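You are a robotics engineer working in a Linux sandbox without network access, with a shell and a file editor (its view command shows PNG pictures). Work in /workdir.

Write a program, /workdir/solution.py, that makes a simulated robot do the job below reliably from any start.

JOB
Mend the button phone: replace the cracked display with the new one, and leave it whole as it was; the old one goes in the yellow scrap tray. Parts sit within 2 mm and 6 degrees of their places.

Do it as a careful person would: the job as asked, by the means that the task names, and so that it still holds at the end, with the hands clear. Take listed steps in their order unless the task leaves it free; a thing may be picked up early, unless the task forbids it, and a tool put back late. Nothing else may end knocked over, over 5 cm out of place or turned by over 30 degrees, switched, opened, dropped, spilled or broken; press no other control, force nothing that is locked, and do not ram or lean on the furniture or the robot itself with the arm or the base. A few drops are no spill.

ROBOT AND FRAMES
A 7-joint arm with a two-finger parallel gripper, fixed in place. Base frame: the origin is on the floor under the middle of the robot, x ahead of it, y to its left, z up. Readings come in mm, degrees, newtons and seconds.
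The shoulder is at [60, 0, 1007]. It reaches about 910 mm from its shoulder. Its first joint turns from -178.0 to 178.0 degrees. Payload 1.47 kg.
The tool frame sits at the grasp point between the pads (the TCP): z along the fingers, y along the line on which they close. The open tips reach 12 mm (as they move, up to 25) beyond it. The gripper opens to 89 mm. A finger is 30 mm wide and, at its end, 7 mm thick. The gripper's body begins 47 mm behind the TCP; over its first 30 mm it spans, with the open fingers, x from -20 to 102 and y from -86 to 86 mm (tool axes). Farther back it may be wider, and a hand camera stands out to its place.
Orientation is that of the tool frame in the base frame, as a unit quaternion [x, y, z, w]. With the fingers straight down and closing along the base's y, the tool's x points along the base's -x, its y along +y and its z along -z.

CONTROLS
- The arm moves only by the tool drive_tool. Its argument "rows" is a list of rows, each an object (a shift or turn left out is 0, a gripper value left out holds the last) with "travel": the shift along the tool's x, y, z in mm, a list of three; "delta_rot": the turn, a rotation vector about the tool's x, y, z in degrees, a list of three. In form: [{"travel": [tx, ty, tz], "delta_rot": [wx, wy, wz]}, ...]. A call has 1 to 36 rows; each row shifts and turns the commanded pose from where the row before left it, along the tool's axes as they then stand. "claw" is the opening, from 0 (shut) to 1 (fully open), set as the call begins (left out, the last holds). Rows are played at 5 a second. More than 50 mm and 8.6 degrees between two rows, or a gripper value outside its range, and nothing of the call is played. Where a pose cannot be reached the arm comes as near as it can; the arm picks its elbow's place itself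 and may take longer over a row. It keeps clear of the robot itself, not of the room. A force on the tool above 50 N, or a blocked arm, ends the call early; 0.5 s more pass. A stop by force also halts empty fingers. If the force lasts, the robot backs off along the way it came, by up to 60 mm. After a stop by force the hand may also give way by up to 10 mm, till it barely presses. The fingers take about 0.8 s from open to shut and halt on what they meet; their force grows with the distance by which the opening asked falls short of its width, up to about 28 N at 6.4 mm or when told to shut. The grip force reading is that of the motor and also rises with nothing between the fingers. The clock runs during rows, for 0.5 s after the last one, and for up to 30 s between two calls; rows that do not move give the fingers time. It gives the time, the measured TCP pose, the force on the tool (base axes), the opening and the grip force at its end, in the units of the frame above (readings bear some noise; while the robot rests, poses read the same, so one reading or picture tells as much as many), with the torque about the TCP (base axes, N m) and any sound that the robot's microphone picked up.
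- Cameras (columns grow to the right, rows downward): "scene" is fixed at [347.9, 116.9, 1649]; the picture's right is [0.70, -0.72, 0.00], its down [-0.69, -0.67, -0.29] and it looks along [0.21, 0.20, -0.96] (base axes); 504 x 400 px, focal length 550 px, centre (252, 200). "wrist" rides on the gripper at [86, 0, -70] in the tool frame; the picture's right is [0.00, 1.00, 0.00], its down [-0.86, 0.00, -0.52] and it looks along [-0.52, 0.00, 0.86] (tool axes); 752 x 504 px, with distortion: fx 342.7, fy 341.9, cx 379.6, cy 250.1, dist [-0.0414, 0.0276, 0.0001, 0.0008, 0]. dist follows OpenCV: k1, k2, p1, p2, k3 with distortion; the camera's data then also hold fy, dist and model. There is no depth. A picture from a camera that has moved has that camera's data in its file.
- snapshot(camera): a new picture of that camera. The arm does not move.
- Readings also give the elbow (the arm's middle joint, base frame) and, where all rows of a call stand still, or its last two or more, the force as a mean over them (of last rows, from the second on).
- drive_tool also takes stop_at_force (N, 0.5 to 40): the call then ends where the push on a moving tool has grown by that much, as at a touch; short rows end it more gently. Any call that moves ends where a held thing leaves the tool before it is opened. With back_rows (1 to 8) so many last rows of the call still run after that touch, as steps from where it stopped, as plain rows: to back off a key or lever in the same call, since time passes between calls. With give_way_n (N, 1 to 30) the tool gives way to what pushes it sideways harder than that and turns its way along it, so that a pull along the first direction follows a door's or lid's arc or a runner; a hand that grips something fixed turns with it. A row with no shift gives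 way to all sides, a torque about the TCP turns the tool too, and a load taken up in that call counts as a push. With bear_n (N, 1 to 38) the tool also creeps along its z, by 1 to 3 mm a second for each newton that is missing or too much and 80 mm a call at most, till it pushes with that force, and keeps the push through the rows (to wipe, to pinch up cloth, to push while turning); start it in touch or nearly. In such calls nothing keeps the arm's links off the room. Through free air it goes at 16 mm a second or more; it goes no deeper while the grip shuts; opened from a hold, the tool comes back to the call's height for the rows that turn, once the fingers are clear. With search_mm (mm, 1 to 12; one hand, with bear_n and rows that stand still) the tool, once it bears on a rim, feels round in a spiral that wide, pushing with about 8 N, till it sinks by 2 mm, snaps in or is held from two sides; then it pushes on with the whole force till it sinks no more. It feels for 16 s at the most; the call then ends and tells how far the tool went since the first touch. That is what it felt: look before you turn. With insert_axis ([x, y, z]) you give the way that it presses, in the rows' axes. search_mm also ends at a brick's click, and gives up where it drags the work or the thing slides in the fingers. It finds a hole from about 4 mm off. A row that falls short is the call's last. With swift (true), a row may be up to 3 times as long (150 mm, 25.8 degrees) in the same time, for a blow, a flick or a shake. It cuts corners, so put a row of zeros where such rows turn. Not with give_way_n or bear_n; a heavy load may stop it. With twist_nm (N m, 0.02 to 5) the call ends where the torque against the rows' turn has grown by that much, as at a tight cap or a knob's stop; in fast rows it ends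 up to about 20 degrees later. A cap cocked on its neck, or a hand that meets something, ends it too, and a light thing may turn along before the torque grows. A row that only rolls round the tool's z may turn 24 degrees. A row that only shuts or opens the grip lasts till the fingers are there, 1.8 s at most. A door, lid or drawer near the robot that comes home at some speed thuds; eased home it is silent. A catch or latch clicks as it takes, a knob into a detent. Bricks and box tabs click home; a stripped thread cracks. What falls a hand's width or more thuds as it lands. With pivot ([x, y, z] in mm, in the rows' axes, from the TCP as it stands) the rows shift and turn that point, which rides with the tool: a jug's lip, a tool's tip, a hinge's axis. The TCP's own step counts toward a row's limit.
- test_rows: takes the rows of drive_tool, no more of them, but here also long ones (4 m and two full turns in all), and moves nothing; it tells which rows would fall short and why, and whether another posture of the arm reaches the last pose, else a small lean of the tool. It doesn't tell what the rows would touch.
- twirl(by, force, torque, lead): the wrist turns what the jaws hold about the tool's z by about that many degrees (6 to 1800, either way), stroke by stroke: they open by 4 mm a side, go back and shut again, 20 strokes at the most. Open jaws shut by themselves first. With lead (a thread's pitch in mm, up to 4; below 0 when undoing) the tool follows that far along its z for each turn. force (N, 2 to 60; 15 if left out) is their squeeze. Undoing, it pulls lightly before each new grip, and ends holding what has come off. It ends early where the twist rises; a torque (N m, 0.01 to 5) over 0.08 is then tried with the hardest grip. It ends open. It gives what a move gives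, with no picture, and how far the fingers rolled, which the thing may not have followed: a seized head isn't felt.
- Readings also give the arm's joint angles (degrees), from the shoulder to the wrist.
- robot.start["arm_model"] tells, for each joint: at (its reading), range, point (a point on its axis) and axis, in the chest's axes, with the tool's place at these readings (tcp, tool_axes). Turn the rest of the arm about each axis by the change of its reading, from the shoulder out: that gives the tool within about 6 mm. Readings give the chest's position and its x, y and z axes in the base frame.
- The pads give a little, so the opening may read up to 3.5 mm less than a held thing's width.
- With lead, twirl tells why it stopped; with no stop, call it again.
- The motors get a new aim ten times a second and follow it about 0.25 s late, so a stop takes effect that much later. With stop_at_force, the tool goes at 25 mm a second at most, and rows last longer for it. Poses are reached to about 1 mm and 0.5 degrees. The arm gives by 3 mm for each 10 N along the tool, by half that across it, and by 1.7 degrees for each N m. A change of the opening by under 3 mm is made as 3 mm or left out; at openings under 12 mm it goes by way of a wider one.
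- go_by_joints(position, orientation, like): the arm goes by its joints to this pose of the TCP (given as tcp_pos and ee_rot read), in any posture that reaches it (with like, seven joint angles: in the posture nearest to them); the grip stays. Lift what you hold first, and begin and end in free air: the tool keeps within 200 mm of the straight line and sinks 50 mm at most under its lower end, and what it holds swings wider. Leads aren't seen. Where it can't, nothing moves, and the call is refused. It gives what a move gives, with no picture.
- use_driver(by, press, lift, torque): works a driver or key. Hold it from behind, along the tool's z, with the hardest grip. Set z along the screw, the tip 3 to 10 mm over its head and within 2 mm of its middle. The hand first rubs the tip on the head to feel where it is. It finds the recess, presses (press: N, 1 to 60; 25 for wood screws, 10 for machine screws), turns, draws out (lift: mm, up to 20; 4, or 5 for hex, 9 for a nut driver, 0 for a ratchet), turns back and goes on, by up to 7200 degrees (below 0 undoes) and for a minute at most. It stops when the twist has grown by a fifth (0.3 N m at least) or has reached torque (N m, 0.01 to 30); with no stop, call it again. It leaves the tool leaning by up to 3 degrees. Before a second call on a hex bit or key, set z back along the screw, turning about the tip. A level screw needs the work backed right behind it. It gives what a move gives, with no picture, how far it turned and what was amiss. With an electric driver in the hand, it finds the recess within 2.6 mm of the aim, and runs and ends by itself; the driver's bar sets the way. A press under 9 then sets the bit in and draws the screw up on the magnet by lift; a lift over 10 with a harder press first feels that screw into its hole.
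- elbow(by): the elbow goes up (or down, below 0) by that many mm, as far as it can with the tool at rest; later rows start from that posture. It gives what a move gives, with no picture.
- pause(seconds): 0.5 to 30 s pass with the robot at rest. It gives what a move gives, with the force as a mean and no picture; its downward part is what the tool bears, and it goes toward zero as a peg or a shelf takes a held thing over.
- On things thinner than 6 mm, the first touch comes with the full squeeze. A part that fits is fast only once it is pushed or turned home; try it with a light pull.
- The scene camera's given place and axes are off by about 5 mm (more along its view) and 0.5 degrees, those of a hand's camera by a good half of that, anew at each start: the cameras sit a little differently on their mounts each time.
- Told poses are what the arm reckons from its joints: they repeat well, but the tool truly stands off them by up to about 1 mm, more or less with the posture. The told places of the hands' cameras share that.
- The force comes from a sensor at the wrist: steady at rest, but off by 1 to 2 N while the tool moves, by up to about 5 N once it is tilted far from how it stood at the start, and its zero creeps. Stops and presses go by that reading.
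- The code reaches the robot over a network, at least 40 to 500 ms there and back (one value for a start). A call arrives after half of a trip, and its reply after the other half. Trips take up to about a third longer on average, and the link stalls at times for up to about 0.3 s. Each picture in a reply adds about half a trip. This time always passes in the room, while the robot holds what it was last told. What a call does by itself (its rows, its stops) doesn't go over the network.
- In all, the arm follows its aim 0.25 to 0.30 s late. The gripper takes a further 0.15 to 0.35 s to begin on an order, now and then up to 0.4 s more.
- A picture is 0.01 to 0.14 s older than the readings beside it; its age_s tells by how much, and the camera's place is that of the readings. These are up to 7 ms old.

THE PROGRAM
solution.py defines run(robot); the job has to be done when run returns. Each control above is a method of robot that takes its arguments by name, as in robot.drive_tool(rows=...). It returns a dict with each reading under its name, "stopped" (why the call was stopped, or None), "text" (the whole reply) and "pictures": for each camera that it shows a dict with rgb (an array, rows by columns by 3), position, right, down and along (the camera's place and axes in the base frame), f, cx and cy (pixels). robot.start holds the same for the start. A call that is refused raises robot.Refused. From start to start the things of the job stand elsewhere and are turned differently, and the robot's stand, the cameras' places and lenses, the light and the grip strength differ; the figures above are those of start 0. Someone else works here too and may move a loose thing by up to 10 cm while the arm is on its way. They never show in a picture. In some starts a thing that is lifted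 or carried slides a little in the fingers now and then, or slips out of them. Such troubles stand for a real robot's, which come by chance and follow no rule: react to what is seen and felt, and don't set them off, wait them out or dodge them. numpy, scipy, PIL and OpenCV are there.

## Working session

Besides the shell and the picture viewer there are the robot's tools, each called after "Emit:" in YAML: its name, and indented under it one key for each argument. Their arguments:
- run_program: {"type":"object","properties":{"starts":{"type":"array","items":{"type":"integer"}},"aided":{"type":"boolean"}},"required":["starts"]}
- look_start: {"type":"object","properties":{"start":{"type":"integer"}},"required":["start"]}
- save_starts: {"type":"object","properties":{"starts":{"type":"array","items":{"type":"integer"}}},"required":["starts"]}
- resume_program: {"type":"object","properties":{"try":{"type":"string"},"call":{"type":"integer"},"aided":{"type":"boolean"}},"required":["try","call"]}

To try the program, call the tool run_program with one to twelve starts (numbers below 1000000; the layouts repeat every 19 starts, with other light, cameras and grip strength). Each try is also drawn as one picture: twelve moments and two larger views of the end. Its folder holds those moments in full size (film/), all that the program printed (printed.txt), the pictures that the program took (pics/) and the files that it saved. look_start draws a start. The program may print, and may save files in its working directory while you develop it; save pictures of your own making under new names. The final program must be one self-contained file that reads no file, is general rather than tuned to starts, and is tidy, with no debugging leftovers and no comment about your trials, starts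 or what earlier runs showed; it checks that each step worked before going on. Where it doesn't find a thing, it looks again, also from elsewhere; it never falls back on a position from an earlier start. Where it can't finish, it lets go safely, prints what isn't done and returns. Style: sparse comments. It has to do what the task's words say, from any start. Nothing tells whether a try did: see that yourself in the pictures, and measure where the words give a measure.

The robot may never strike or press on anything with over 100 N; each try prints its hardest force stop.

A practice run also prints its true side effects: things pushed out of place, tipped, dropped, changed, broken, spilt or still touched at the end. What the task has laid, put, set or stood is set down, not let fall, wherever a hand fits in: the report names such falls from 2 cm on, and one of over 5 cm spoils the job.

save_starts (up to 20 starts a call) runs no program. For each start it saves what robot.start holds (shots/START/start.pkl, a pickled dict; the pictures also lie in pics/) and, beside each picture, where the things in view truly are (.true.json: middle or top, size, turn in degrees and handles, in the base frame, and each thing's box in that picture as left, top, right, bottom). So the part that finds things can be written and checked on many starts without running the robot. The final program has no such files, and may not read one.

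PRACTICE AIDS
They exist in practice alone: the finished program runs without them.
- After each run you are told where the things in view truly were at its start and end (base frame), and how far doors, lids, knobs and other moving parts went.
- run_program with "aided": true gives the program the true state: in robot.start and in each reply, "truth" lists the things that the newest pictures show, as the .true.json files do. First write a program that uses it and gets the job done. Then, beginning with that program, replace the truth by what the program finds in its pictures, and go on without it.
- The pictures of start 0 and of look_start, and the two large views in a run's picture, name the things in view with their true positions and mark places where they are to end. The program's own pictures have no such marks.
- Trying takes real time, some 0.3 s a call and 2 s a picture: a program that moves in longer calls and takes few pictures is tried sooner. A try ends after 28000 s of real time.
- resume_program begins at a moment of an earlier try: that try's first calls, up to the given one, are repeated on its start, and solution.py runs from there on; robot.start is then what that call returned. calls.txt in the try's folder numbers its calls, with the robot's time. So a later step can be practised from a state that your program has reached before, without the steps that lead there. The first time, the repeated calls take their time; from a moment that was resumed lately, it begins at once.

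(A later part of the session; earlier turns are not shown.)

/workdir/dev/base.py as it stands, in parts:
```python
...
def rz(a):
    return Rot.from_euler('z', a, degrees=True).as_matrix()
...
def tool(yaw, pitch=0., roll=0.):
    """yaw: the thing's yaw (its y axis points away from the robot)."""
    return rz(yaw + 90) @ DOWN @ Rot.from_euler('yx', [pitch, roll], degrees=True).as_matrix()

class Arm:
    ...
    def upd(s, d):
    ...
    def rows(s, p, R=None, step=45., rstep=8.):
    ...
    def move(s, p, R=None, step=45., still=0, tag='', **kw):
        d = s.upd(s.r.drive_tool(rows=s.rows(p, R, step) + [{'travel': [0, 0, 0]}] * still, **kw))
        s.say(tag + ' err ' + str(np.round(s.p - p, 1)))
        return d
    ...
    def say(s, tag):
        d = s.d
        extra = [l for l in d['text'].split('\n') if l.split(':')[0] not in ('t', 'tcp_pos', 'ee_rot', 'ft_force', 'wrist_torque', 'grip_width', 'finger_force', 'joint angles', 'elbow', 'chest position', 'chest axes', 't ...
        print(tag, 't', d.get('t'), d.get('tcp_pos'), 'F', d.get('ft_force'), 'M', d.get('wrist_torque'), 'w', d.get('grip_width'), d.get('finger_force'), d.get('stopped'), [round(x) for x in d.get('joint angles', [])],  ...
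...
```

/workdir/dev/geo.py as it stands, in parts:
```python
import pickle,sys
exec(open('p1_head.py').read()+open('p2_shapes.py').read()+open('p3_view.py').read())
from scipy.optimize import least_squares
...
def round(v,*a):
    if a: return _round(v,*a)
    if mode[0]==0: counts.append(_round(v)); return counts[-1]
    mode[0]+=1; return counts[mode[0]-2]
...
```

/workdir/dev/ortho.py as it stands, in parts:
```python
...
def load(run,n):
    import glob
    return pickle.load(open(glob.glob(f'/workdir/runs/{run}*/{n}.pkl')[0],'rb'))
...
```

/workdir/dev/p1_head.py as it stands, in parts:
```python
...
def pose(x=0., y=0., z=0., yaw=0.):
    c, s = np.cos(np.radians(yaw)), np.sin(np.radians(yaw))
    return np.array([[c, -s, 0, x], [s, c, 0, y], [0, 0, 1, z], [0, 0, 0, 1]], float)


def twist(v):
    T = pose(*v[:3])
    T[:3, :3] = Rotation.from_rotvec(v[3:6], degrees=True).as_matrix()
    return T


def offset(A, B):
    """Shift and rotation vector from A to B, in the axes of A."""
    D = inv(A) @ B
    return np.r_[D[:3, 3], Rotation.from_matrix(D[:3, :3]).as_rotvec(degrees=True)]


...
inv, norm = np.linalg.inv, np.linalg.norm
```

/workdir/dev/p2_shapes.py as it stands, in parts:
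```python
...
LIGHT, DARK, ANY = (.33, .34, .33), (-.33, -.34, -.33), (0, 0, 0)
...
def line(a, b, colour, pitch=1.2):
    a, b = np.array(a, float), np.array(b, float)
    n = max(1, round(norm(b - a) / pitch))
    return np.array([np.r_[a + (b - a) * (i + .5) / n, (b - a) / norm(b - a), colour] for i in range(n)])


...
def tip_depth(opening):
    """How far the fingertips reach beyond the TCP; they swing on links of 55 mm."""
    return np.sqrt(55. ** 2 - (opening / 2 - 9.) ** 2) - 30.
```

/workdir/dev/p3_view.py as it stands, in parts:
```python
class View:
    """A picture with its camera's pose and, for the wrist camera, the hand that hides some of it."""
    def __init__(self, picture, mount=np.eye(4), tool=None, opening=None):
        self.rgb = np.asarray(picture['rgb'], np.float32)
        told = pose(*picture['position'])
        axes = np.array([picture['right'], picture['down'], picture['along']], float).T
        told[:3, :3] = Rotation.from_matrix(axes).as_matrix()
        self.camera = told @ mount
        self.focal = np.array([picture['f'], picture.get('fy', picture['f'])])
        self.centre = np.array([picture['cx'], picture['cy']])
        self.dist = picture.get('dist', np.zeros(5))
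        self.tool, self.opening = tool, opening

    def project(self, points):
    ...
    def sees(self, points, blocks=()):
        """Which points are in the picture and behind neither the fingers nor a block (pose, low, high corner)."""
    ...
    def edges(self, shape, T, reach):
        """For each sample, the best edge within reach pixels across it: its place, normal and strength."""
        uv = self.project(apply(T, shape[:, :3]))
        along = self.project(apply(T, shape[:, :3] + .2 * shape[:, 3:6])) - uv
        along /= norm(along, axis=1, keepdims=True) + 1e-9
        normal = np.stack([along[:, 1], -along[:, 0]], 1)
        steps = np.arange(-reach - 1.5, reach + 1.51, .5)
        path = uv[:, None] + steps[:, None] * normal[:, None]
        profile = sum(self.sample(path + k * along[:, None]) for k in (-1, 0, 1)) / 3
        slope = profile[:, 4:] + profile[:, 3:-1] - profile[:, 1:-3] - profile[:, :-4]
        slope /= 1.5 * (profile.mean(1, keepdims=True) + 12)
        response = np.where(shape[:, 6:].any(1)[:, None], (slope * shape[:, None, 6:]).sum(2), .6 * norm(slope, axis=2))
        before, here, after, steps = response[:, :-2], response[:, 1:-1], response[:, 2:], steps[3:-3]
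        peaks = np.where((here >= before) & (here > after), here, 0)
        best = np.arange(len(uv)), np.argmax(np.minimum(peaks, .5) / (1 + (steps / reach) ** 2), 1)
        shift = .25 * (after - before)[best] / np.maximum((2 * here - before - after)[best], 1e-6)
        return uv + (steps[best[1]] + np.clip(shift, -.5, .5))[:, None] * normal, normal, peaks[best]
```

View /workdir/pics/a.png

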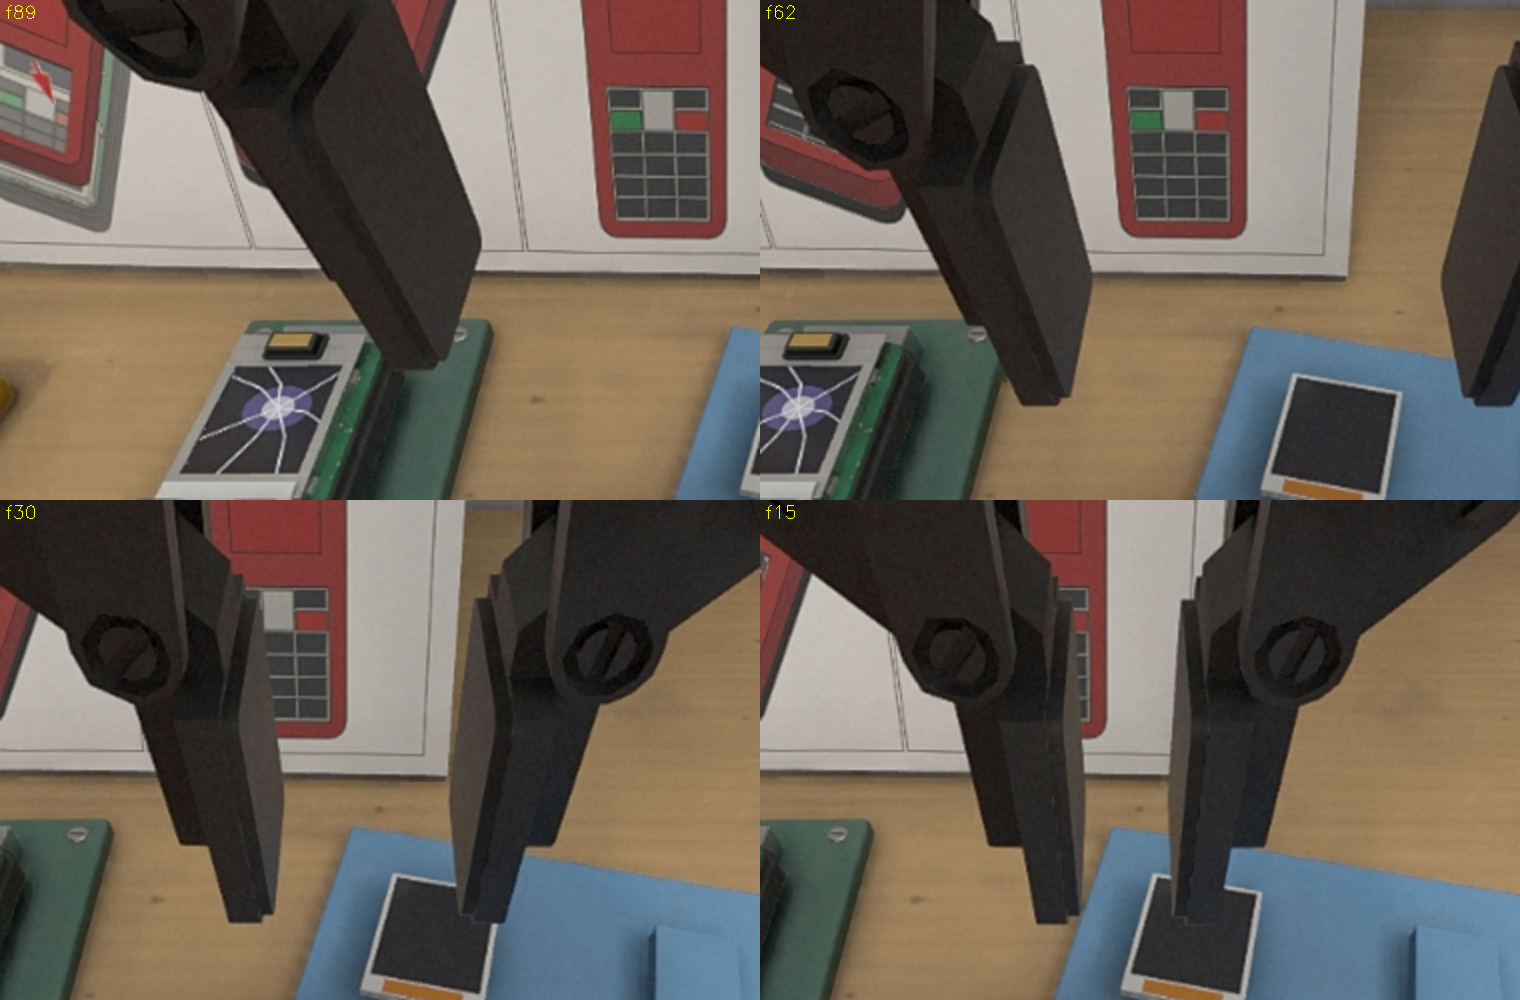

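```bash
cd /workdir/dev && python3 - <<'EOF'
s=open('p3_view.py').read()
s=s.replace("self.rgb = np.asarray(picture['rgb'], np.float32)","self.rgb = (np.asarray(picture['rgb'], np.float32) / 255) ** 2.2")
s=s.replace("slope /= 1.5 * (profile.mean(1, keepdims=True) + 12)","slope /= 3 * (np.abs(profile).mean(1, keepdims=True) + .01)")
open('p3_view.py','w').write(s)
EOF
cat > fing2.py <<'EOF'
import pickle,sys
exec(open('p1_head.py').read()+open('p2_shapes.py').read()+open('p3_view.py').read())
from scipy.optimize import least_squares
from ortho import load
pics=[load('007',f'f{w}') for w in (89,75,62,48,30)]
for run,n,w in (('003','mat2',88.8),('006','kput',50.4),('006','bput',48.3),('006','dput',44.3)):
    p=load(run,n);p['w']=w;pics.append(p)
Cs=[]
for p in pics:
    T=np.eye(4);T[:3,:3]=p['R'];T[:3,3]=p['tcp'];Cs.append(inv(T)@View(p).camera)
C=Cs[0]@twist(np.mean([offset(Cs[0],c) for c in Cs],0));print(C.round(4),np.std([offset(C,c) for c in Cs],0))
x0=np.load('x0.npy');print(x0)
def fing(w,q):
    pf,pb,nx,o1,o2,ux,sl,bias=q
    y,z=w/2,tip_depth(w);out=[]
    for s in(1,-1):
        col=DARK if s>0 else LIGHT
        L=lambda a,b,n:line((a[0],s*(y+a[1]),z+a[2]),(b[0],s*(y+b[1]),z+b[2]),col,norm(np.subtract(a,b))/n)
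        out+=[L((-pf,0,-30),(-pf,0,-5),20),L((-10,0,-pb),(10,0,-pb),16),L((nx,3,0),(nx,6,0),8),L((nx,o1,-2),(nx,o1,-9),8),L((ux,o2,-17),(ux,o2+sl,-29),10)]
    return np.vstack(out)
q0=np.array([14.5,.5,15,7,9,13,0,0]);x=np.r_[x0,q0]
views=[View(p) for p in pics]
for reach in(8,4,2,1.5):
    obs=[]
    for v,p in zip(views,pics):
        v.camera=C@twist(x[:6]);S=fing(p['w'],x[6:]);uv,n,st=v.edges(S,np.eye(4),reach);ok=(st>.12)&v.sees(S[:,:3]);obs.append((ok,uv[ok],n[ok]))
    def f(x,parts=0):
        r=[]
        for v,p,(ok,uv,n) in zip(views,pics,obs):
            v.camera=C@twist(x[:6]);S=fing(p['w'],x[6:])[ok]
            r.append((((v.project(S[:,:3])-uv)*n).sum(1)-x[-1]*S[:,6:].sum(1))/.2)
        if parts: return r
        return np.r_[np.concatenate(r),(x[:6]-x0)/[1,1,1,.05,.05,.05],(x[6:]-q0)/[1,1,.02,1,3,3,1,.02],(x[6]+x[7]-15)/.3]
    x=least_squares(f,x,loss='soft_l1').x
    print([(len(r),round(np.median(abs(r))*.2,2)) for r in f(x,1)]);print(x.round(2),(C@twist(x[:6]))[:3,3])
EOF
python3 fing2.py
```

```text
[[ 3.00000e-04 -8.55200e-01 -5.18200e-01  8.69765e+01]
 [ 1.00000e+00  5.00000e-04 -2.00000e-04  7.03000e-01]
 [ 5.00000e-04 -5.18200e-01  8.55200e-01 -7.02299e+01]
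 [ 0.00000e+00  0.00000e+00  0.00000e+00  1.00000e+00]] [0.1112529  0.16541446 0.18331653 0.02993049 0.01675341 0.05276475]
[ 0.2754499  -1.41234921  7.34594857 -0.08643022  0.17512346  0.06568566]
[(29, np.float64(0.39)), (52, np.float64(0.19)), (31, np.float64(0.16)), (35, np.float64(0.51)), (33, np.float64(0.21)), (22, np.float64(0.31)), (19, np.float64(0.2)), (11, np.float64(0.28)), (13, np.float64(0.2))]
[ 2.300e-01 -6.000e-01  8.570e+00  1.000e-02 -1.500e-01 -1.000e-02
  1.662e+01 -1.030e+00  1.500e+01  7.600e+00  1.376e+01  7.850e+00
 -1.200e-01  9.500e-01] [ 83.05021098   0.92694377 -62.58449982]
[(25, np.float64(0.54)), (19, np.float64(0.49)), (23, np.float64(0.16)), (27, np.float64(0.42)), (40, np.float64(0.26)), (15, np.float64(0.38)), (16, np.float64(0.08)), (14, np.float64(0.17)), (17, np.float64(0.2))]
[-4.000e-01 -6.000e-02  9.100e+00  2.700e-01  1.300e-01  3.000e-02
  1.699e+01 -1.780e+00  1.500e+01  7.330e+00  1.436e+01  6.740e+00
  1.000e-02  8.400e-01] [ 82.31572302   0.3004776  -62.41561489]
[(16, np.float64(0.63)), (15, np.float64(0.37)), (13, np.float64(0.24)), (20, np.float64(0.45)), (32, np.float64(0.36)), (7, np.float64(0.48)), (7, np.float64(0.45)), (8, np.float64(0.12)), (7, np.float64(0.37))]
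[-0.33 -0.48  9.03 -0.05  0.13  0.09 17.41 -2.08 15.    7.59 14.07  7.72
  0.13  0.03] [ 82.70894446   0.3687566  -62.25927148]
[(15, np.float64(1.09)), (9, np.float64(0.61)), (7, np.float64(0.32)), (16, np.float64(0.18)), (31, np.float64(0.18)), (0, np.float64(nan)), (5, np.float64(0.13)), (3, np.float64(0.18)), (7, np.float64(0.19))]
[-0.4  -0.6   8.88 -0.08  0.22  0.16 17.74 -2.02 15.    7.71 14.57  7.
  0.03  0.  ] [ 82.88904023   0.29601114 -62.32580883]
numpy/_core/fromnumeric.py:3860: RuntimeWarning: Mean of empty slice.
  return _methods._mean(a, axis=axis, dtype=dtype,
numpy/_core/_methods.py:144: RuntimeWarning: invalid value encountered in scalar divide
  ret = ret.dtype.type(ret / rcount)
```

```bash
cd /workdir/dev && sed -i 's/col=DARK if s>0 else LIGHT/col=LIGHT if s>0 else DARK/; s/round(np.median(abs(r))\*.2,2)/float(round(np.median(abs(r))*.2,2))/' fing2.py && cat >> fing2.py <<'EOF'
ims=[]
for v,p in list(zip(views,pics))[0:5:2]:
    im=cv2.resize(p['rgb'][...,::-1],None,fx=2,fy=2,interpolation=cv2.INTER_CUBIC)
    for u in v.project(fing(p['w'],x[6:])[:,:3]): cv2.circle(im,tuple(np.round((u*2+.5)*8).astype(int).tolist()),8,(0,255,0),-1,cv2.LINE_AA,3)
    ims.append(im[::-1,::-1][80:460])
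cv2.imwrite('../pics/a.png',np.vstack(ims))
EOF
python3 fing2.py
```

```text
[[ 3.00000e-04 -8.55200e-01 -5.18200e-01  8.69765e+01]
 [ 1.00000e+00  5.00000e-04 -2.00000e-04  7.03000e-01]
 [ 5.00000e-04 -5.18200e-01  8.55200e-01 -7.02299e+01]
 [ 0.00000e+00  0.00000e+00  0.00000e+00  1.00000e+00]] [0.1112529  0.16541446 0.18331653 0.02993049 0.01675341 0.05276475]
[ 0.2754499  -1.41234921  7.34594857 -0.08643022  0.17512346  0.06568566]
[(122, 0.08), (114, 0.1), (114, 0.08), (114, 0.24), (97, 0.09), (123, 0.08), (114, 0.08), (114, 0.16), (114, 0.09)]
[-0.47 -0.61  9.47  0.14  0.14 -0.03 15.59 -1.15 15.    6.99 13.8   6.99
  0.   -0.07] [ 82.59003914   0.22621316 -61.81815439]
[(123, 0.07), (123, 0.07), (124, 0.07), (124, 0.25), (114, 0.08), (124, 0.07), (124, 0.07), (124, 0.15), (124, 0.08)]
[-0.46 -0.63  9.51  0.13  0.13 -0.02 15.6  -1.18 15.    6.99 13.95  6.94
  0.03 -0.06] [ 82.58429143   0.23674816 -61.77190057]
[(123, 0.07), (124, 0.08), (124, 0.07), (124, 0.27), (110, 0.08), (124, 0.07), (124, 0.06), (124, 0.14), (124, 0.08)]
[-0.47 -0.65  9.51  0.11  0.13 -0.02 15.6  -1.19 15.    6.99 13.96  6.93
  0.03 -0.04] [ 82.60052001   0.22913328 -61.75826632]
[(123, 0.07), (124, 0.08), (124, 0.07), (124, 0.27), (109, 0.08), (124, 0.06), (124, 0.06), (124, 0.14), (124, 0.07)]
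[-0.47 -0.64  9.51  0.12  0.13 -0.02 15.61 -1.19 15.    6.99 13.96  6.93
  0.03 -0.03] [ 82.59459469   0.22829133 -61.76624943]
```

View /workdir/pics/a.png

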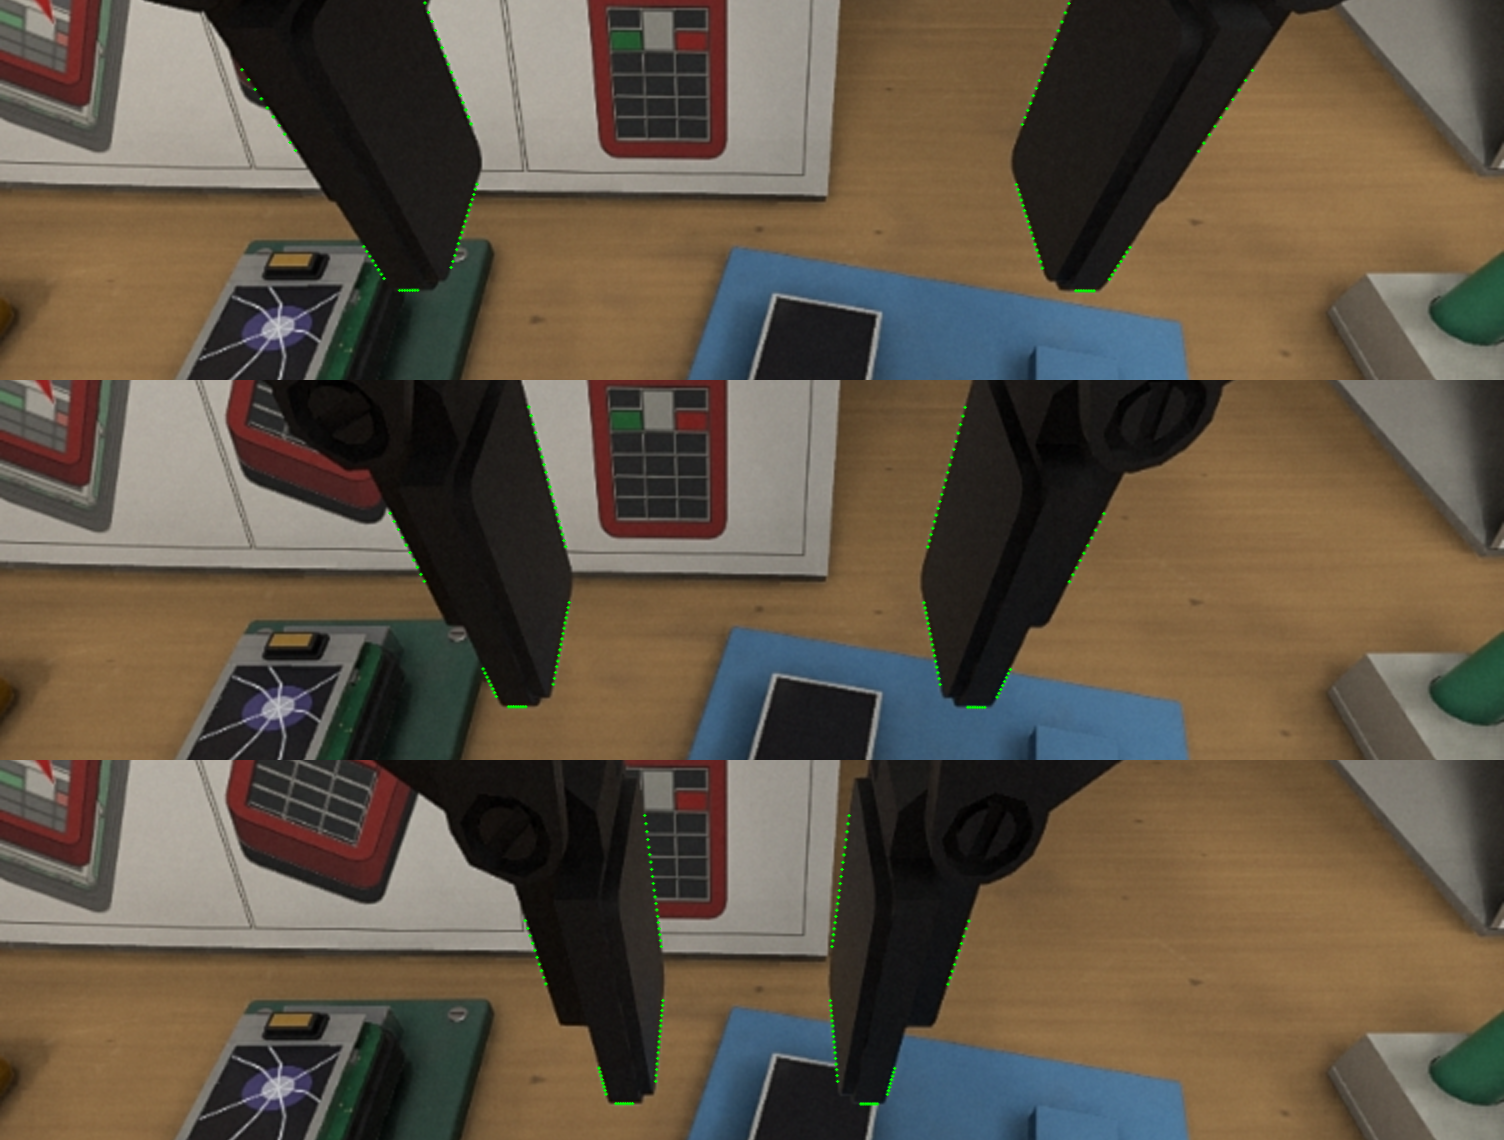

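```bash
cd /workdir/dev && python3 - <<'EOF'
s=open('fing2.py').read()
s=s.replace("pf,pb,nx,o1,o2,ux,sl,bias=q","pf,pb,nx,o1,o2,ux,ch,d0,bias=q")
s=s.replace("L((-pf,0,-30),(-pf,0,-5),20),L((-10,0,-pb),(10,0,-pb),16),L((nx,3,0),(nx,6,0),8),L((nx,o1,-2),(nx,o1,-9),8),L((ux,o2,-17),(ux,o2+sl,-29),10)",
 "L((-pf,d0,-32),(-pf,d0,-6),20),L((-10,d0,-pb),(10,d0,-pb),16),L((nx-ch,3,-ch),(nx-ch,6,-ch),8),L((nx,o1,-4),(nx,o1,-14),8),L((ux,o2,-14),(ux,o2,-29),10)")
s=s.replace("q0=np.array([14.5,.5,15,7,9,13,0,0])","q0=np.array([15,0,15,7,14,7,.6,0,0])")
s=s.replace("(x[:6]-x0)/[1,1,1,.05,.05,.05],(x[6:]-q0)/[1,1,.02,1,3,3,1,.02],(x[6]+x[7]-15)/.3","(x[:6]-x0)/[3,3,3,.05,.05,.05],(x[6:]-q0)/SG")
s=s.replace("views=[View","SG=eval(sys.argv[1]);views=[View")
open('fing2.py','w').write(s)
EOF
python3 fing2.py "[.1,.01,.1,1,3,3,1,1,.02]" | tail -4;python3 fing2.py "[.001,.001,.001,.001,.001,1,1,.001,.2]" | tail -4; cat ../runs/007_start0/printed.txt | tail -6 | cut -c1-150
```

```text
  0.53 -0.04  0.  ] [ 82.9567859    0.22996491 -62.78773134]
[(122, 0.05), (123, 0.08), (124, 0.06), (124, 0.26), (110, 0.07), (124, 0.05), (124, 0.06), (124, 0.15), (124, 0.09)]
[-0.47 -0.42  8.45  0.04  0.13 -0.02 15.26 -0.   15.3   6.99 13.97  7.23
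  0.53 -0.04  0.  ] [ 82.95710358   0.23123305 -62.79100024]
  0.37 -0.   -0.37] [ 82.95461052   0.23187906 -62.56246779]
[(123, 0.14), (124, 0.09), (124, 0.06), (124, 0.22), (110, 0.15), (124, 0.14), (124, 0.07), (124, 0.19), (124, 0.1)]
[-0.47 -0.54  8.64  0.02  0.13 -0.03 15.   -0.   15.    7.   14.    6.97
  0.37 -0.   -0.37] [ 82.95843097   0.23008236 -62.55894984]
grip 89 t 295.1 [650.4, 211.6, 849.5] F [0.4, -0.7, -0.6] M [0.1, 0.07, 0.0] w 88.8 0.0 None [46, 43, -37, 83, 28, 63, 139] ['mean force: [0.39, -0.68
grip 75 t 296.9 [650.4, 211.6, 849.5] F [0.4, -0.6, -0.7] M [0.09, 0.07, 0.0] w 74.8 0.1 None [46, 43, -37, 83, 28, 63, 139] ['mean force: [0.37, -0.6
grip 62 t 298.7 [650.4, 211.6, 849.5] F [0.4, -0.7, -0.7] M [0.09, 0.06, -0.01] w 61.9 0.0 None [46, 43, -37, 83, 28, 63, 139] ['mean force: [0.36, -0
grip 48 t 300.5 [650.4, 211.6, 849.5] F [0.3, -0.6, -0.6] M [0.08, 0.06, -0.01] w 48.1 0.0 None [46, 43, -37, 83, 28, 63, 139] ['mean force: [0.31, -0
grip 30 t 302.5 [650.4, 211.6, 849.5] F [0.4, -0.7, -0.6] M [0.08, 0.08, -0.01] w 30.0 0.1 None [46, 43, -37, 83, 28, 63, 139] ['mean force: [0.33, -0
grip 15 t 304.3 [650.4, 211.6, 849.5] F [0.3, -0.6, -0.6] M [0.08, 0.07, -0.01] w 14.7 0.0 None [46, 43, -37, 83, 28, 63, 139] ['mean force: [0.34, -0
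```

```bash
cd /workdir/dev && python3 - <<'EOF'
import pickle,sys
exec(open('p1_head.py').read()+open('p2_shapes.py').read()+open('p3_view.py').read())
from ortho import load
for n in ['b1','b2','d3','e2','e3','dput','bover']:
    p=load('006',n);T=np.eye(4);T[:3,:3]=p['R'];T[:3,3]=p['tcp'];print(n,(inv(T)@View(p).camera)[:3,2:].T.round(3).tolist())
for s in range(6):
    d=pickle.load(open(f'../shots/{s}/start.pkl','rb'));T=pose(*d['tcp_pos']);T[:3,:3]=Rotation.from_quat(d['ee_rot']).as_matrix()
    p=d['pictures']['wrist'];print(s,(inv(T)@View(p).camera)[:3,2:].T.round(3).tolist(),p['f'],p['cx'],p['dist'])
print(d.keys(),p.keys())
EOF
```

```text
b1 [[-0.521, -0.0, 0.854], [87.227, 1.169, -69.874]]
b2 [[-0.518, -0.002, 0.856], [85.124, 0.739, -69.608]]
d3 [[-0.515, -0.002, 0.857], [85.745, 0.913, -70.484]]
e2 [[-0.517, -0.002, 0.856], [85.489, 0.687, -69.438]]
e3 [[-0.517, -0.0, 0.856], [85.477, 0.415, -70.242]]
dput [[-0.519, -0.0, 0.855], [87.074, 0.729, -70.324]]
bover [[-0.517, -0.001, 0.856], [88.063, 0.268, -69.657]]
0 [[-0.519, -0.0, 0.855], [87.5, -0.2, -70.3]] 342.7 379.6 [-0.0414  0.0276  0.0001  0.0008  0.    ]
1 [[-0.518, 0.001, 0.855], [85.4, -0.1, -70.1]] 342.7 379.6 [-0.0414  0.0276  0.0001  0.0008  0.    ]
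2 [[-0.516, -0.0, 0.857], [86.9, 0.859, -70.402]] 342.7 379.6 [-0.0414  0.0276  0.0001  0.0008  0.    ]
3 [[-0.518, 0.0, 0.855], [87.402, 0.725, -70.4]] 342.7 379.6 [-0.0414  0.0276  0.0001  0.0008  0.    ]
4 [[-0.517, -0.002, 0.856], [85.898, -1.072, -70.0]] 342.7 379.6 [-0.0414  0.0276  0.0001  0.0008  0.    ]
5 [[-0.517, -0.001, 0.856], [85.6, 0.5, -70.3]] 342.7 379.6 [-0.0414  0.0276  0.0001  0.0008  0.    ]
dict_keys(['stopped', 'text', 't', 'tcp_pos', 'ee_rot', 'ft_force', 'wrist_torque', 'grip_width', 'finger_force', 'joint angles', 'elbow', 'chest position', 'chest axes', 'pictures', 'arm_model']) dict_keys(['position', 'right', 'down', 'along', 'f', 'cx', 'cy', 'fy', 'dist', 'model', 'age_s', 'rgb'])
```

```bash
cd /workdir/dev && python3 - <<'EOF'
import pickle
d=pickle.load(open('../shots/0/start.pkl','rb'));print(d['arm_model']['range'])
EOF
cat > e6.py <<'EOF'
def run(robot):
    a = Arm(robot)
    c = np.array(a.T['front cover']['centre']); yaw = -45
    P = lambda x, y, z: c * [1, 1, 0] + rz(yaw) @ [x, y, z]
    R = tool(yaw)
    az = np.degrees(np.arctan2(c[1], c[0]-60))
    a.upd(robot.go_by_joints(position=P(0, -60, 950).tolist(), orientation=Rot.from_matrix(R).as_quat().tolist(), like=[az+28, 35, -36, 96, -150, -60, -30]))
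    a.say('joints')
    for p, y in (((0,0,850),0),((-160,0,850),0),((-200,-130,850),0),((0,-130,850),-60),((0,-130,850),-120),((0,-130,850),0),((0,-130,850),120),((170,30,850),0),((220,30,850),0),((0,0,850),0),((-160,0,850),0),((170,30,850),0),((0,0,850),0)):
        print(robot.test_rows(rows=a.rows(P(*p), tool(yaw+y))))
        a.move(P(*p), tool(yaw+y), step=25, tag=str((p,y)))
EOF
cat base.py e6.py > ../solution.py
```

```text
[[-175.0, 175.0], [-116.0, 118.0], [-175.0, 175.0], [-3.0, 181.0], [-175.0, 175.0], [-95.0, 178.0], [-175.0, 175.0]]
```

Emit:
run_program:
  starts: [0,10,18]
  aided: true

```text
start 0: the program ran to its end; ended at 34 s after 27 calls; force stops 0; side effects: none; picture: runs/009_start0/film.png
truly, at the start (base frame, mm): new display middle [689.0, 223.0, 753.0], turned -58.0 degrees; display bezel middle [582.0, 327.0, 769.0], turned -45.0 degrees; keypad middle [546.0, 292.0, 771.0], turned -45.0 degrees; front cover middle [564.0, 310.0, 768.0], turned -45.0 degrees; cracked display middle [579.0, 324.0, 768.0], turned -45.0 degrees; yellow scrap tray top [451.0, 423.0, 744.0], turned -45.0 degrees; scrap tray middle [451.0, 423.0, 751.0], turned -45.0 degrees; display rest middle [663.0, 162.0, 745.0], turned -58.0 degrees
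truly, at the end (base frame, mm): new display middle [689.0, 223.0, 753.0], turned -58.0 degrees; display bezel middle [582.0, 327.0, 769.0], turned -45.0 degrees; keypad middle [546.0, 292.0, 771.0], turned -45.0 degrees; front cover middle [564.0, 310.0, 768.0], turned -45.0 degrees; cracked display middle [579.0, 324.0, 768.0], turned -45.0 degrees; yellow scrap tray top [451.0, 423.0, 744.0], turned -45.0 degrees; scrap tray middle [451.0, 423.0, 751.0], turned -45.0 degrees; button phone leaflet middle [678.0, 492.0, 873.0], turned -46.0 degrees; display rest middle [663.0, 162.0, 745.0], turned -58.0 degrees; round cell middle [808.0, 68.0, 776.0], turned -45.0 degrees; round cell middle [834.0, 95.0, 776.0], turned -45.0 degrees
3.0], 'size': [420.0, 193.0, 265.0], 'yaw': -46.0, 'tilt': 0, 'foot_top_z': [740.0, 1005.0]}, {'name': 'display rest', 'centre': [663.0, 162.0, 745.0], 'size': [150.0, 210.0, 11.0], 'yaw': -58.0, 'tilt': 0, 'foot_top_z': [740.0, 751.0]}], 'pictures': {}}
((170, 30, 850), 0) err [-222.3  176.3    0.8] t 33.1 [483.1, 387.3, 850.8] F [0.1, 0.0, -0.2] M [0.0, 0.02, 0.0] w 88.8 0.0 None [51, 76, -60, 26, -122, -89, -18] ['out of reach, approached as far as the arm can: row 2 (row 2: joint 6 at its end (1 is at the shoulder); short by 13.0 mm and 0.0 degrees)']
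{'stopped': None, 'text': 'would fall short: row 1, 2, 3 (row 1: joint 6 at its end (1 is at the shoulder); short by 13.0 mm and 0.0 degrees; another posture of the arm reaches the last pose)', 'would fall short': 'row 1, 2, 3 (row 1: joint 6 at its end (1 is at the shoulder); short by 13.0 mm and 0.0 degrees; another posture of the arm reaches the last pose)', 'truth': [{'name': 'new display', 'centre': [689.0, 223.0, 753.0], 'size': [34.0, 44.0, 3.0], 'yaw': -58.0, 'tilt': 0, 'foot_top_z': [751.0, 754.0]}, {'name': 'display bezel', 'centre': [582.0, 327.0, 769.0], 'size': [37.0, 56.0, 5.0], 'yaw': -45.0, 'tilt': 0, 'foot_top_z': [766.0, 771.0]}, {'name': 'keypad', 'centre': [546.0, 292.0, 771.0], 'size': [40.0, 53.0, 10.0], 'yaw': -45.0, 'tilt': 0, 'foot_top_z': [766.0, 776.0]}, {'name': 'front cover', 'centre': [564.0, 310.0, 768.0], 'size': [49.0, 113.0, 13.0], 'yaw': -45.0, 'tilt': 0, 'foot_top_z': [762.0, 775.0]}, {'name': 'cracked display', 'centre': [579.0, 324.0, 768.0], 'size': [34.0, 44.0, 3.0], 'yaw': -45.0, 'tilt': 0, 'foot_top_z': [766.0, 769.0]}, {'name': 'yellow scrap tray', 'top': [451.0, 423.0, 744.0], 'size': [92.0, 112.0], 'yaw': -45.0}, {'name': 'scrap tray', 'centre': [451.0, 423.0, 751.0], 'size': [100.0, 120.0, 22.0], 'yaw': -45.0, 'tilt': 0, 'foot_top_z': [740.0, 762.0]}, {'name': 'button phone leaflet', 'centre': [678.0, 492.0, 873.0], 'size': [420.0, 193.0, 265.0], 'yaw': -46.0, 'tilt': 0, 'foot_top_z': [740.0, 1005.0]}, {'name': 'display rest', 'centre': [663.0, 162.0, 745.0], 'size': [150.0, 210.0, 11.0], 'yaw': -58.0, 'tilt': 0, 'foot_top_z': [740.0, 751.0]}], 'pictures': {}}
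((0, 0, 850), 0) err [-66.4  60.6   0.6] t 34.3 [497.6, 370.6, 850.6] F [0.1, -0.4, -0.1] M [0.05, 0.02, -0.01] w 88.8 0.1 None [49, 76, -60, 26, -122, -89, -20] ['out of reach, approached as far as the arm can: row 2 (row 2: joint 6 at its end (1 is at the shoulder); short by 23.0 mm and 1.0 degrees)']

start 10: the program ran to its end; ended at 34 s after 27 calls; force stops 0; side effects: none; picture: runs/009_start10/film.png
truly, at the start (base frame, mm): new display middle [747.0, 224.0, 753.0], turned -43.0 degrees; display bezel middle [653.0, 327.0, 769.0], turned -45.0 degrees; keypad middle [617.0, 292.0, 771.0], turned -45.0 degrees; front cover middle [635.0, 310.0, 768.0], turned -45.0 degrees; cracked display middle [650.0, 324.0, 768.0], turned -45.0 degrees; yellow scrap tray top [522.0, 423.0, 744.0], turned -45.0 degrees; scrap tray middle [522.0, 423.0, 751.0], turned -45.0 degrees; display rest middle [738.0, 158.0, 745.0], turned -43.0 degrees
truly, at the end (base frame, mm): new display middle [747.0, 224.0, 753.0], turned -43.0 degrees; display bezel middle [653.0, 327.0, 769.0], turned -45.0 degrees; keypad middle [617.0, 292.0, 771.0], turned -45.0 degrees; front cover middle [635.0, 310.0, 768.0], turned -45.0 degrees; cracked display middle [650.0, 324.0, 768.0], turned -45.0 degrees; yellow scrap tray top [522.0, 423.0, 744.0], turned -45.0 degrees; scrap tray middle [522.0, 423.0, 751.0], turned -45.0 degrees; button phone leaflet middle [785.0, 439.0, 873.0], turned -43.0 degrees; display rest middle [738.0, 158.0, 745.0], turned -43.0 degrees; round cell middle [878.0, 68.0, 776.0], turned -45.0 degrees; round cell middle [905.0, 95.0, 776.0], turned -45.0 degrees; torch lens middle [808.0, -19.0, 746.0], turned -45.0 degrees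; round cell middle [904.0, 42.0, 776.0], turned -45.0 degrees; round cell middle [931.0, 69.0, 776.0], turned -45.0 degrees; round cell middle [929.0, 17.0, 776.0], turned -45.0 degrees; round cell middle [956.0, 44.0, 776.0], turned -45.0 degrees
 0.0 degrees)']
{'stopped': None, 'text': 'every row is in reach', 'every row is in reach': '', 'truth': [{'name': 'new display', 'centre': [747.0, 224.0, 753.0], 'size': [34.0, 44.0, 3.0], 'yaw': -43.0, 'tilt': 0, 'foot_top_z': [751.0, 754.0]}, {'name': 'display bezel', 'centre': [653.0, 327.0, 769.0], 'size': [37.0, 56.0, 5.0], 'yaw': -45.0, 'tilt': 0, 'foot_top_z': [766.0, 771.0]}, {'name': 'keypad', 'centre': [617.0, 292.0, 771.0], 'size': [40.0, 53.0, 10.0], 'yaw': -45.0, 'tilt': 0, 'foot_top_z': [766.0, 776.0]}, {'name': 'front cover', 'centre': [635.0, 310.0, 768.0], 'size': [49.0, 113.0, 13.0], 'yaw': -45.0, 'tilt': 0, 'foot_top_z': [762.0, 775.0]}, {'name': 'cracked display', 'centre': [650.0, 324.0, 768.0], 'size': [34.0, 44.0, 3.0], 'yaw': -45.0, 'tilt': 0, 'foot_top_z': [766.0, 769.0]}, {'name': 'yellow scrap tray', 'top': [522.0, 423.0, 744.0], 'size': [92.0, 112.0], 'yaw': -45.0}, {'name': 'button phone leaflet', 'centre': [785.0, 439.0, 873.0], 'size': [420.0, 193.0, 265.0], 'yaw': -43.0, 'tilt': 0, 'foot_top_z': [740.0, 1005.0]}, {'name': 'display rest', 'centre': [738.0, 158.0, 745.0], 'size': [150.0, 210.0, 11.0], 'yaw': -43.0, 'tilt': 0, 'foot_top_z': [740.0, 751.0]}, {'name': 'scrap tray', 'centre': [522.0, 423.0, 751.0], 'size': [100.0, 120.0, 22.0], 'yaw': -45.0, 'tilt': 0, 'foot_top_z': [740.0, 762.0]}, {'name': 'round cell', 'centre': [878.0, 68.0, 776.0], 'size': [18.0, 18.0, 65.0], 'yaw': -45.0, 'tilt': 0, 'foot_top_z': [744.0, 809.0]}, {'name': 'round cell', 'centre': [905.0, 95.0, 776.0], 'size': [18.0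, 18.0, 65.0], 'yaw': -45.0, 'tilt': 0, 'foot_top_z': [744.0, 809.0]}, {'name': 'round cell', 'centre': [904.0, 42.0, 776.0], 'size': [18.0, 18.0, 65.0], 'yaw': -45.0, 'tilt': 0, 'foot_top_z': [744.0, 809.0]}, {'name': 'round cell', 'centre': [931.0, 69.0, 776.0], 'size': [18.0, 18.0, 65.0], 'yaw': -45.0, 'tilt': 0, 'foot_top_z': [744.0, 809.0]}, {'name': 'torch lens', 'centre': [808.0, -19.0, 746.0], 'size': [27.0, 27.0, 12.0], 'yaw': -45.0, 'tilt': 0, 'foot_top_z': [740.0, 752.0]}, {'name': 'round cell', 'centre': [929.0, 17.0, 776.0], 'size': [18.0, 18.0, 65.0], 'yaw': -45.0, 'tilt': 0, 'foot_top_z': [744.0, 809.0]}, {'name': 'round cell', 'centre': [956.0, 44.0, 776.0], 'size': [18.0, 18.0, 65.0], 'yaw': -45.0, 'tilt': 0, 'foot_top_z': [744.0, 809.0]}], 'pictures': {}}
((0, 0, 850), 0) err [ 0.5 -1.6 -0.7] t 34.1 [635.5, 308.4, 849.3] F [0.5, -0.8, -0.3] M [0.11, 0.06, 0.0] w 88.8 0.0 None [-11, 87, 100, 70, -91, 100, -166] []

start 18: the program ran to its end; ended at 42 s after 27 calls; force stops 0; side effects: none; picture: runs/009_start18/film.png
truly, at the start (base frame, mm): new display middle [574.0, 283.0, 753.0], turned -61.0 degrees; display bezel middle [441.0, 398.0, 769.0], turned -45.0 degrees; keypad middle [405.0, 362.0, 771.0], turned -45.0 degrees; front cover middle [423.0, 380.0, 768.0], turned -45.0 degrees; cracked display middle [438.0, 395.0, 768.0], turned -45.0 degrees; yellow scrap tray top [310.0, 493.0, 744.0], turned -45.0 degrees; display rest middle [545.0, 223.0, 745.0], turned -61.0 degrees; torch lens middle [596.0, 51.0, 746.0], turned -45.0 degrees; round cell middle [666.0, 138.0, 776.0], turned -45.0 degrees
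truly, at the end (base frame, mm): new display middle [574.0, 283.0, 753.0], turned -61.0 degrees; display bezel middle [441.0, 398.0, 769.0], turned -45.0 degrees; keypad middle [405.0, 362.0, 771.0], turned -45.0 degrees; front cover middle [423.0, 380.0, 768.0], turned -45.0 degrees; cracked display middle [438.0, 395.0, 768.0], turned -45.0 degrees; yellow scrap tray top [310.0, 493.0, 744.0], turned -45.0 degrees; scrap tray middle [310.0, 493.0, 751.0], turned -45.0 degrees; button phone leaflet middle [601.0, 502.0, 873.0], turned -46.0 degrees; display rest middle [545.0, 223.0, 745.0], turned -61.0 degrees; round cell middle [666.0, 138.0, 776.0], turned -45.0 degrees; round cell middle [693.0, 165.0, 776.0], turned -45.0 degrees; torch lens middle [596.0, 51.0, 746.0], turned -45.0 degrees; round cell middle [692.0, 113.0, 776.0], turned -45.0 degrees; round cell middle [718.0, 140.0, 776.0], turned -45.0 degrees; round cell middle [717.0, 88.0, 776.0], turned -45.0 degrees; round cell middle [744.0, 114.0, 776.0], turned -45.0 degrees
d 0.0 degrees)']
{'stopped': None, 'text': 'every row is in reach', 'every row is in reach': '', 'truth': [{'name': 'new display', 'centre': [574.0, 283.0, 753.0], 'size': [34.0, 44.0, 3.0], 'yaw': -61.0, 'tilt': 0, 'foot_top_z': [751.0, 754.0]}, {'name': 'display bezel', 'centre': [441.0, 398.0, 769.0], 'size': [37.0, 56.0, 5.0], 'yaw': -45.0, 'tilt': 0, 'foot_top_z': [766.0, 771.0]}, {'name': 'keypad', 'centre': [405.0, 362.0, 771.0], 'size': [40.0, 53.0, 10.0], 'yaw': -45.0, 'tilt': 0, 'foot_top_z': [766.0, 776.0]}, {'name': 'front cover', 'centre': [423.0, 380.0, 768.0], 'size': [49.0, 113.0, 13.0], 'yaw': -45.0, 'tilt': 0, 'foot_top_z': [762.0, 775.0]}, {'name': 'cracked display', 'centre': [438.0, 395.0, 768.0], 'size': [34.0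, 44.0, 3.0], 'yaw': -45.0, 'tilt': 0, 'foot_top_z': [766.0, 769.0]}, {'name': 'yellow scrap tray', 'top': [310.0, 493.0, 744.0], 'size': [92.0, 112.0], 'yaw': -45.0}, {'name': 'display rest', 'centre': [545.0, 223.0, 745.0], 'size': [150.0, 210.0, 11.0], 'yaw': -61.0, 'tilt': 0, 'foot_top_z': [740.0, 751.0]}, {'name': 'button phone leaflet', 'centre': [601.0, 502.0, 873.0], 'size': [420.0, 193.0, 265.0], 'yaw': -46.0, 'tilt': 0, 'foot_top_z': [740.0, 1005.0]}, {'name': 'round cell', 'centre': [693.0, 165.0, 776.0], 'size': [18.0, 18.0, 65.0], 'yaw': -45.0, 'tilt': 0, 'foot_top_z': [744.0, 809.0]}, {'name': 'round cell', 'centre': [666.0, 138.0, 776.0], 'size': [18.0, 18.0, 65.0], 'yaw': -45.0, 'tilt': 0, 'foot_top_z': [744.0, 809.0]}, {'name': 'round cell', 'centre': [718.0, 140.0, 776.0], 'size': [18.0, 18.0, 65.0], 'yaw': -45.0, 'tilt': 0, 'foot_top_z': [744.0, 809.0]}, {'name': 'round cell', 'centre': [692.0, 113.0, 776.0], 'size': [18.0, 18.0, 65.0], 'yaw': -45.0, 'tilt': 0, 'foot_top_z': [744.0, 809.0]}, {'name': 'torch lens', 'centre': [596.0, 51.0, 746.0], 'size': [27.0, 27.0, 12.0], 'yaw': -45.0, 'tilt': 0, 'foot_top_z': [740.0, 752.0]}, {'name': 'round cell', 'centre': [744.0, 114.0, 776.0], 'size': [18.0, 18.0, 65.0], 'yaw': -45.0, 'tilt': 0, 'foot_top_z': [744.0, 809.0]}, {'name': 'round cell', 'centre': [717.0, 88.0, 776.0], 'size': [18.0, 18.0, 65.0], 'yaw': -45.0, 'tilt': 0, 'foot_top_z': [744.0, 809.0]}, {'name': 'cell rack', 'centre': [730.0, 101.0, 749.0], 'size': [184.0, 76.0, 18.0], 'yaw': -45.0, 'tilt': 0, 'foot_top_z': [740.0, 758.0]}], 'pictures': {}}
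((0, 0, 850), 0) err [ 1.  -0.4  0.5] t 41.4 [424.0, 379.6, 850.5] F [0.1, -0.4, 0.0] M [0.06, 0.0, 0.0] w 88.9 0.1 None [76, 68, -73, 70, -116, -83, -33] []
```

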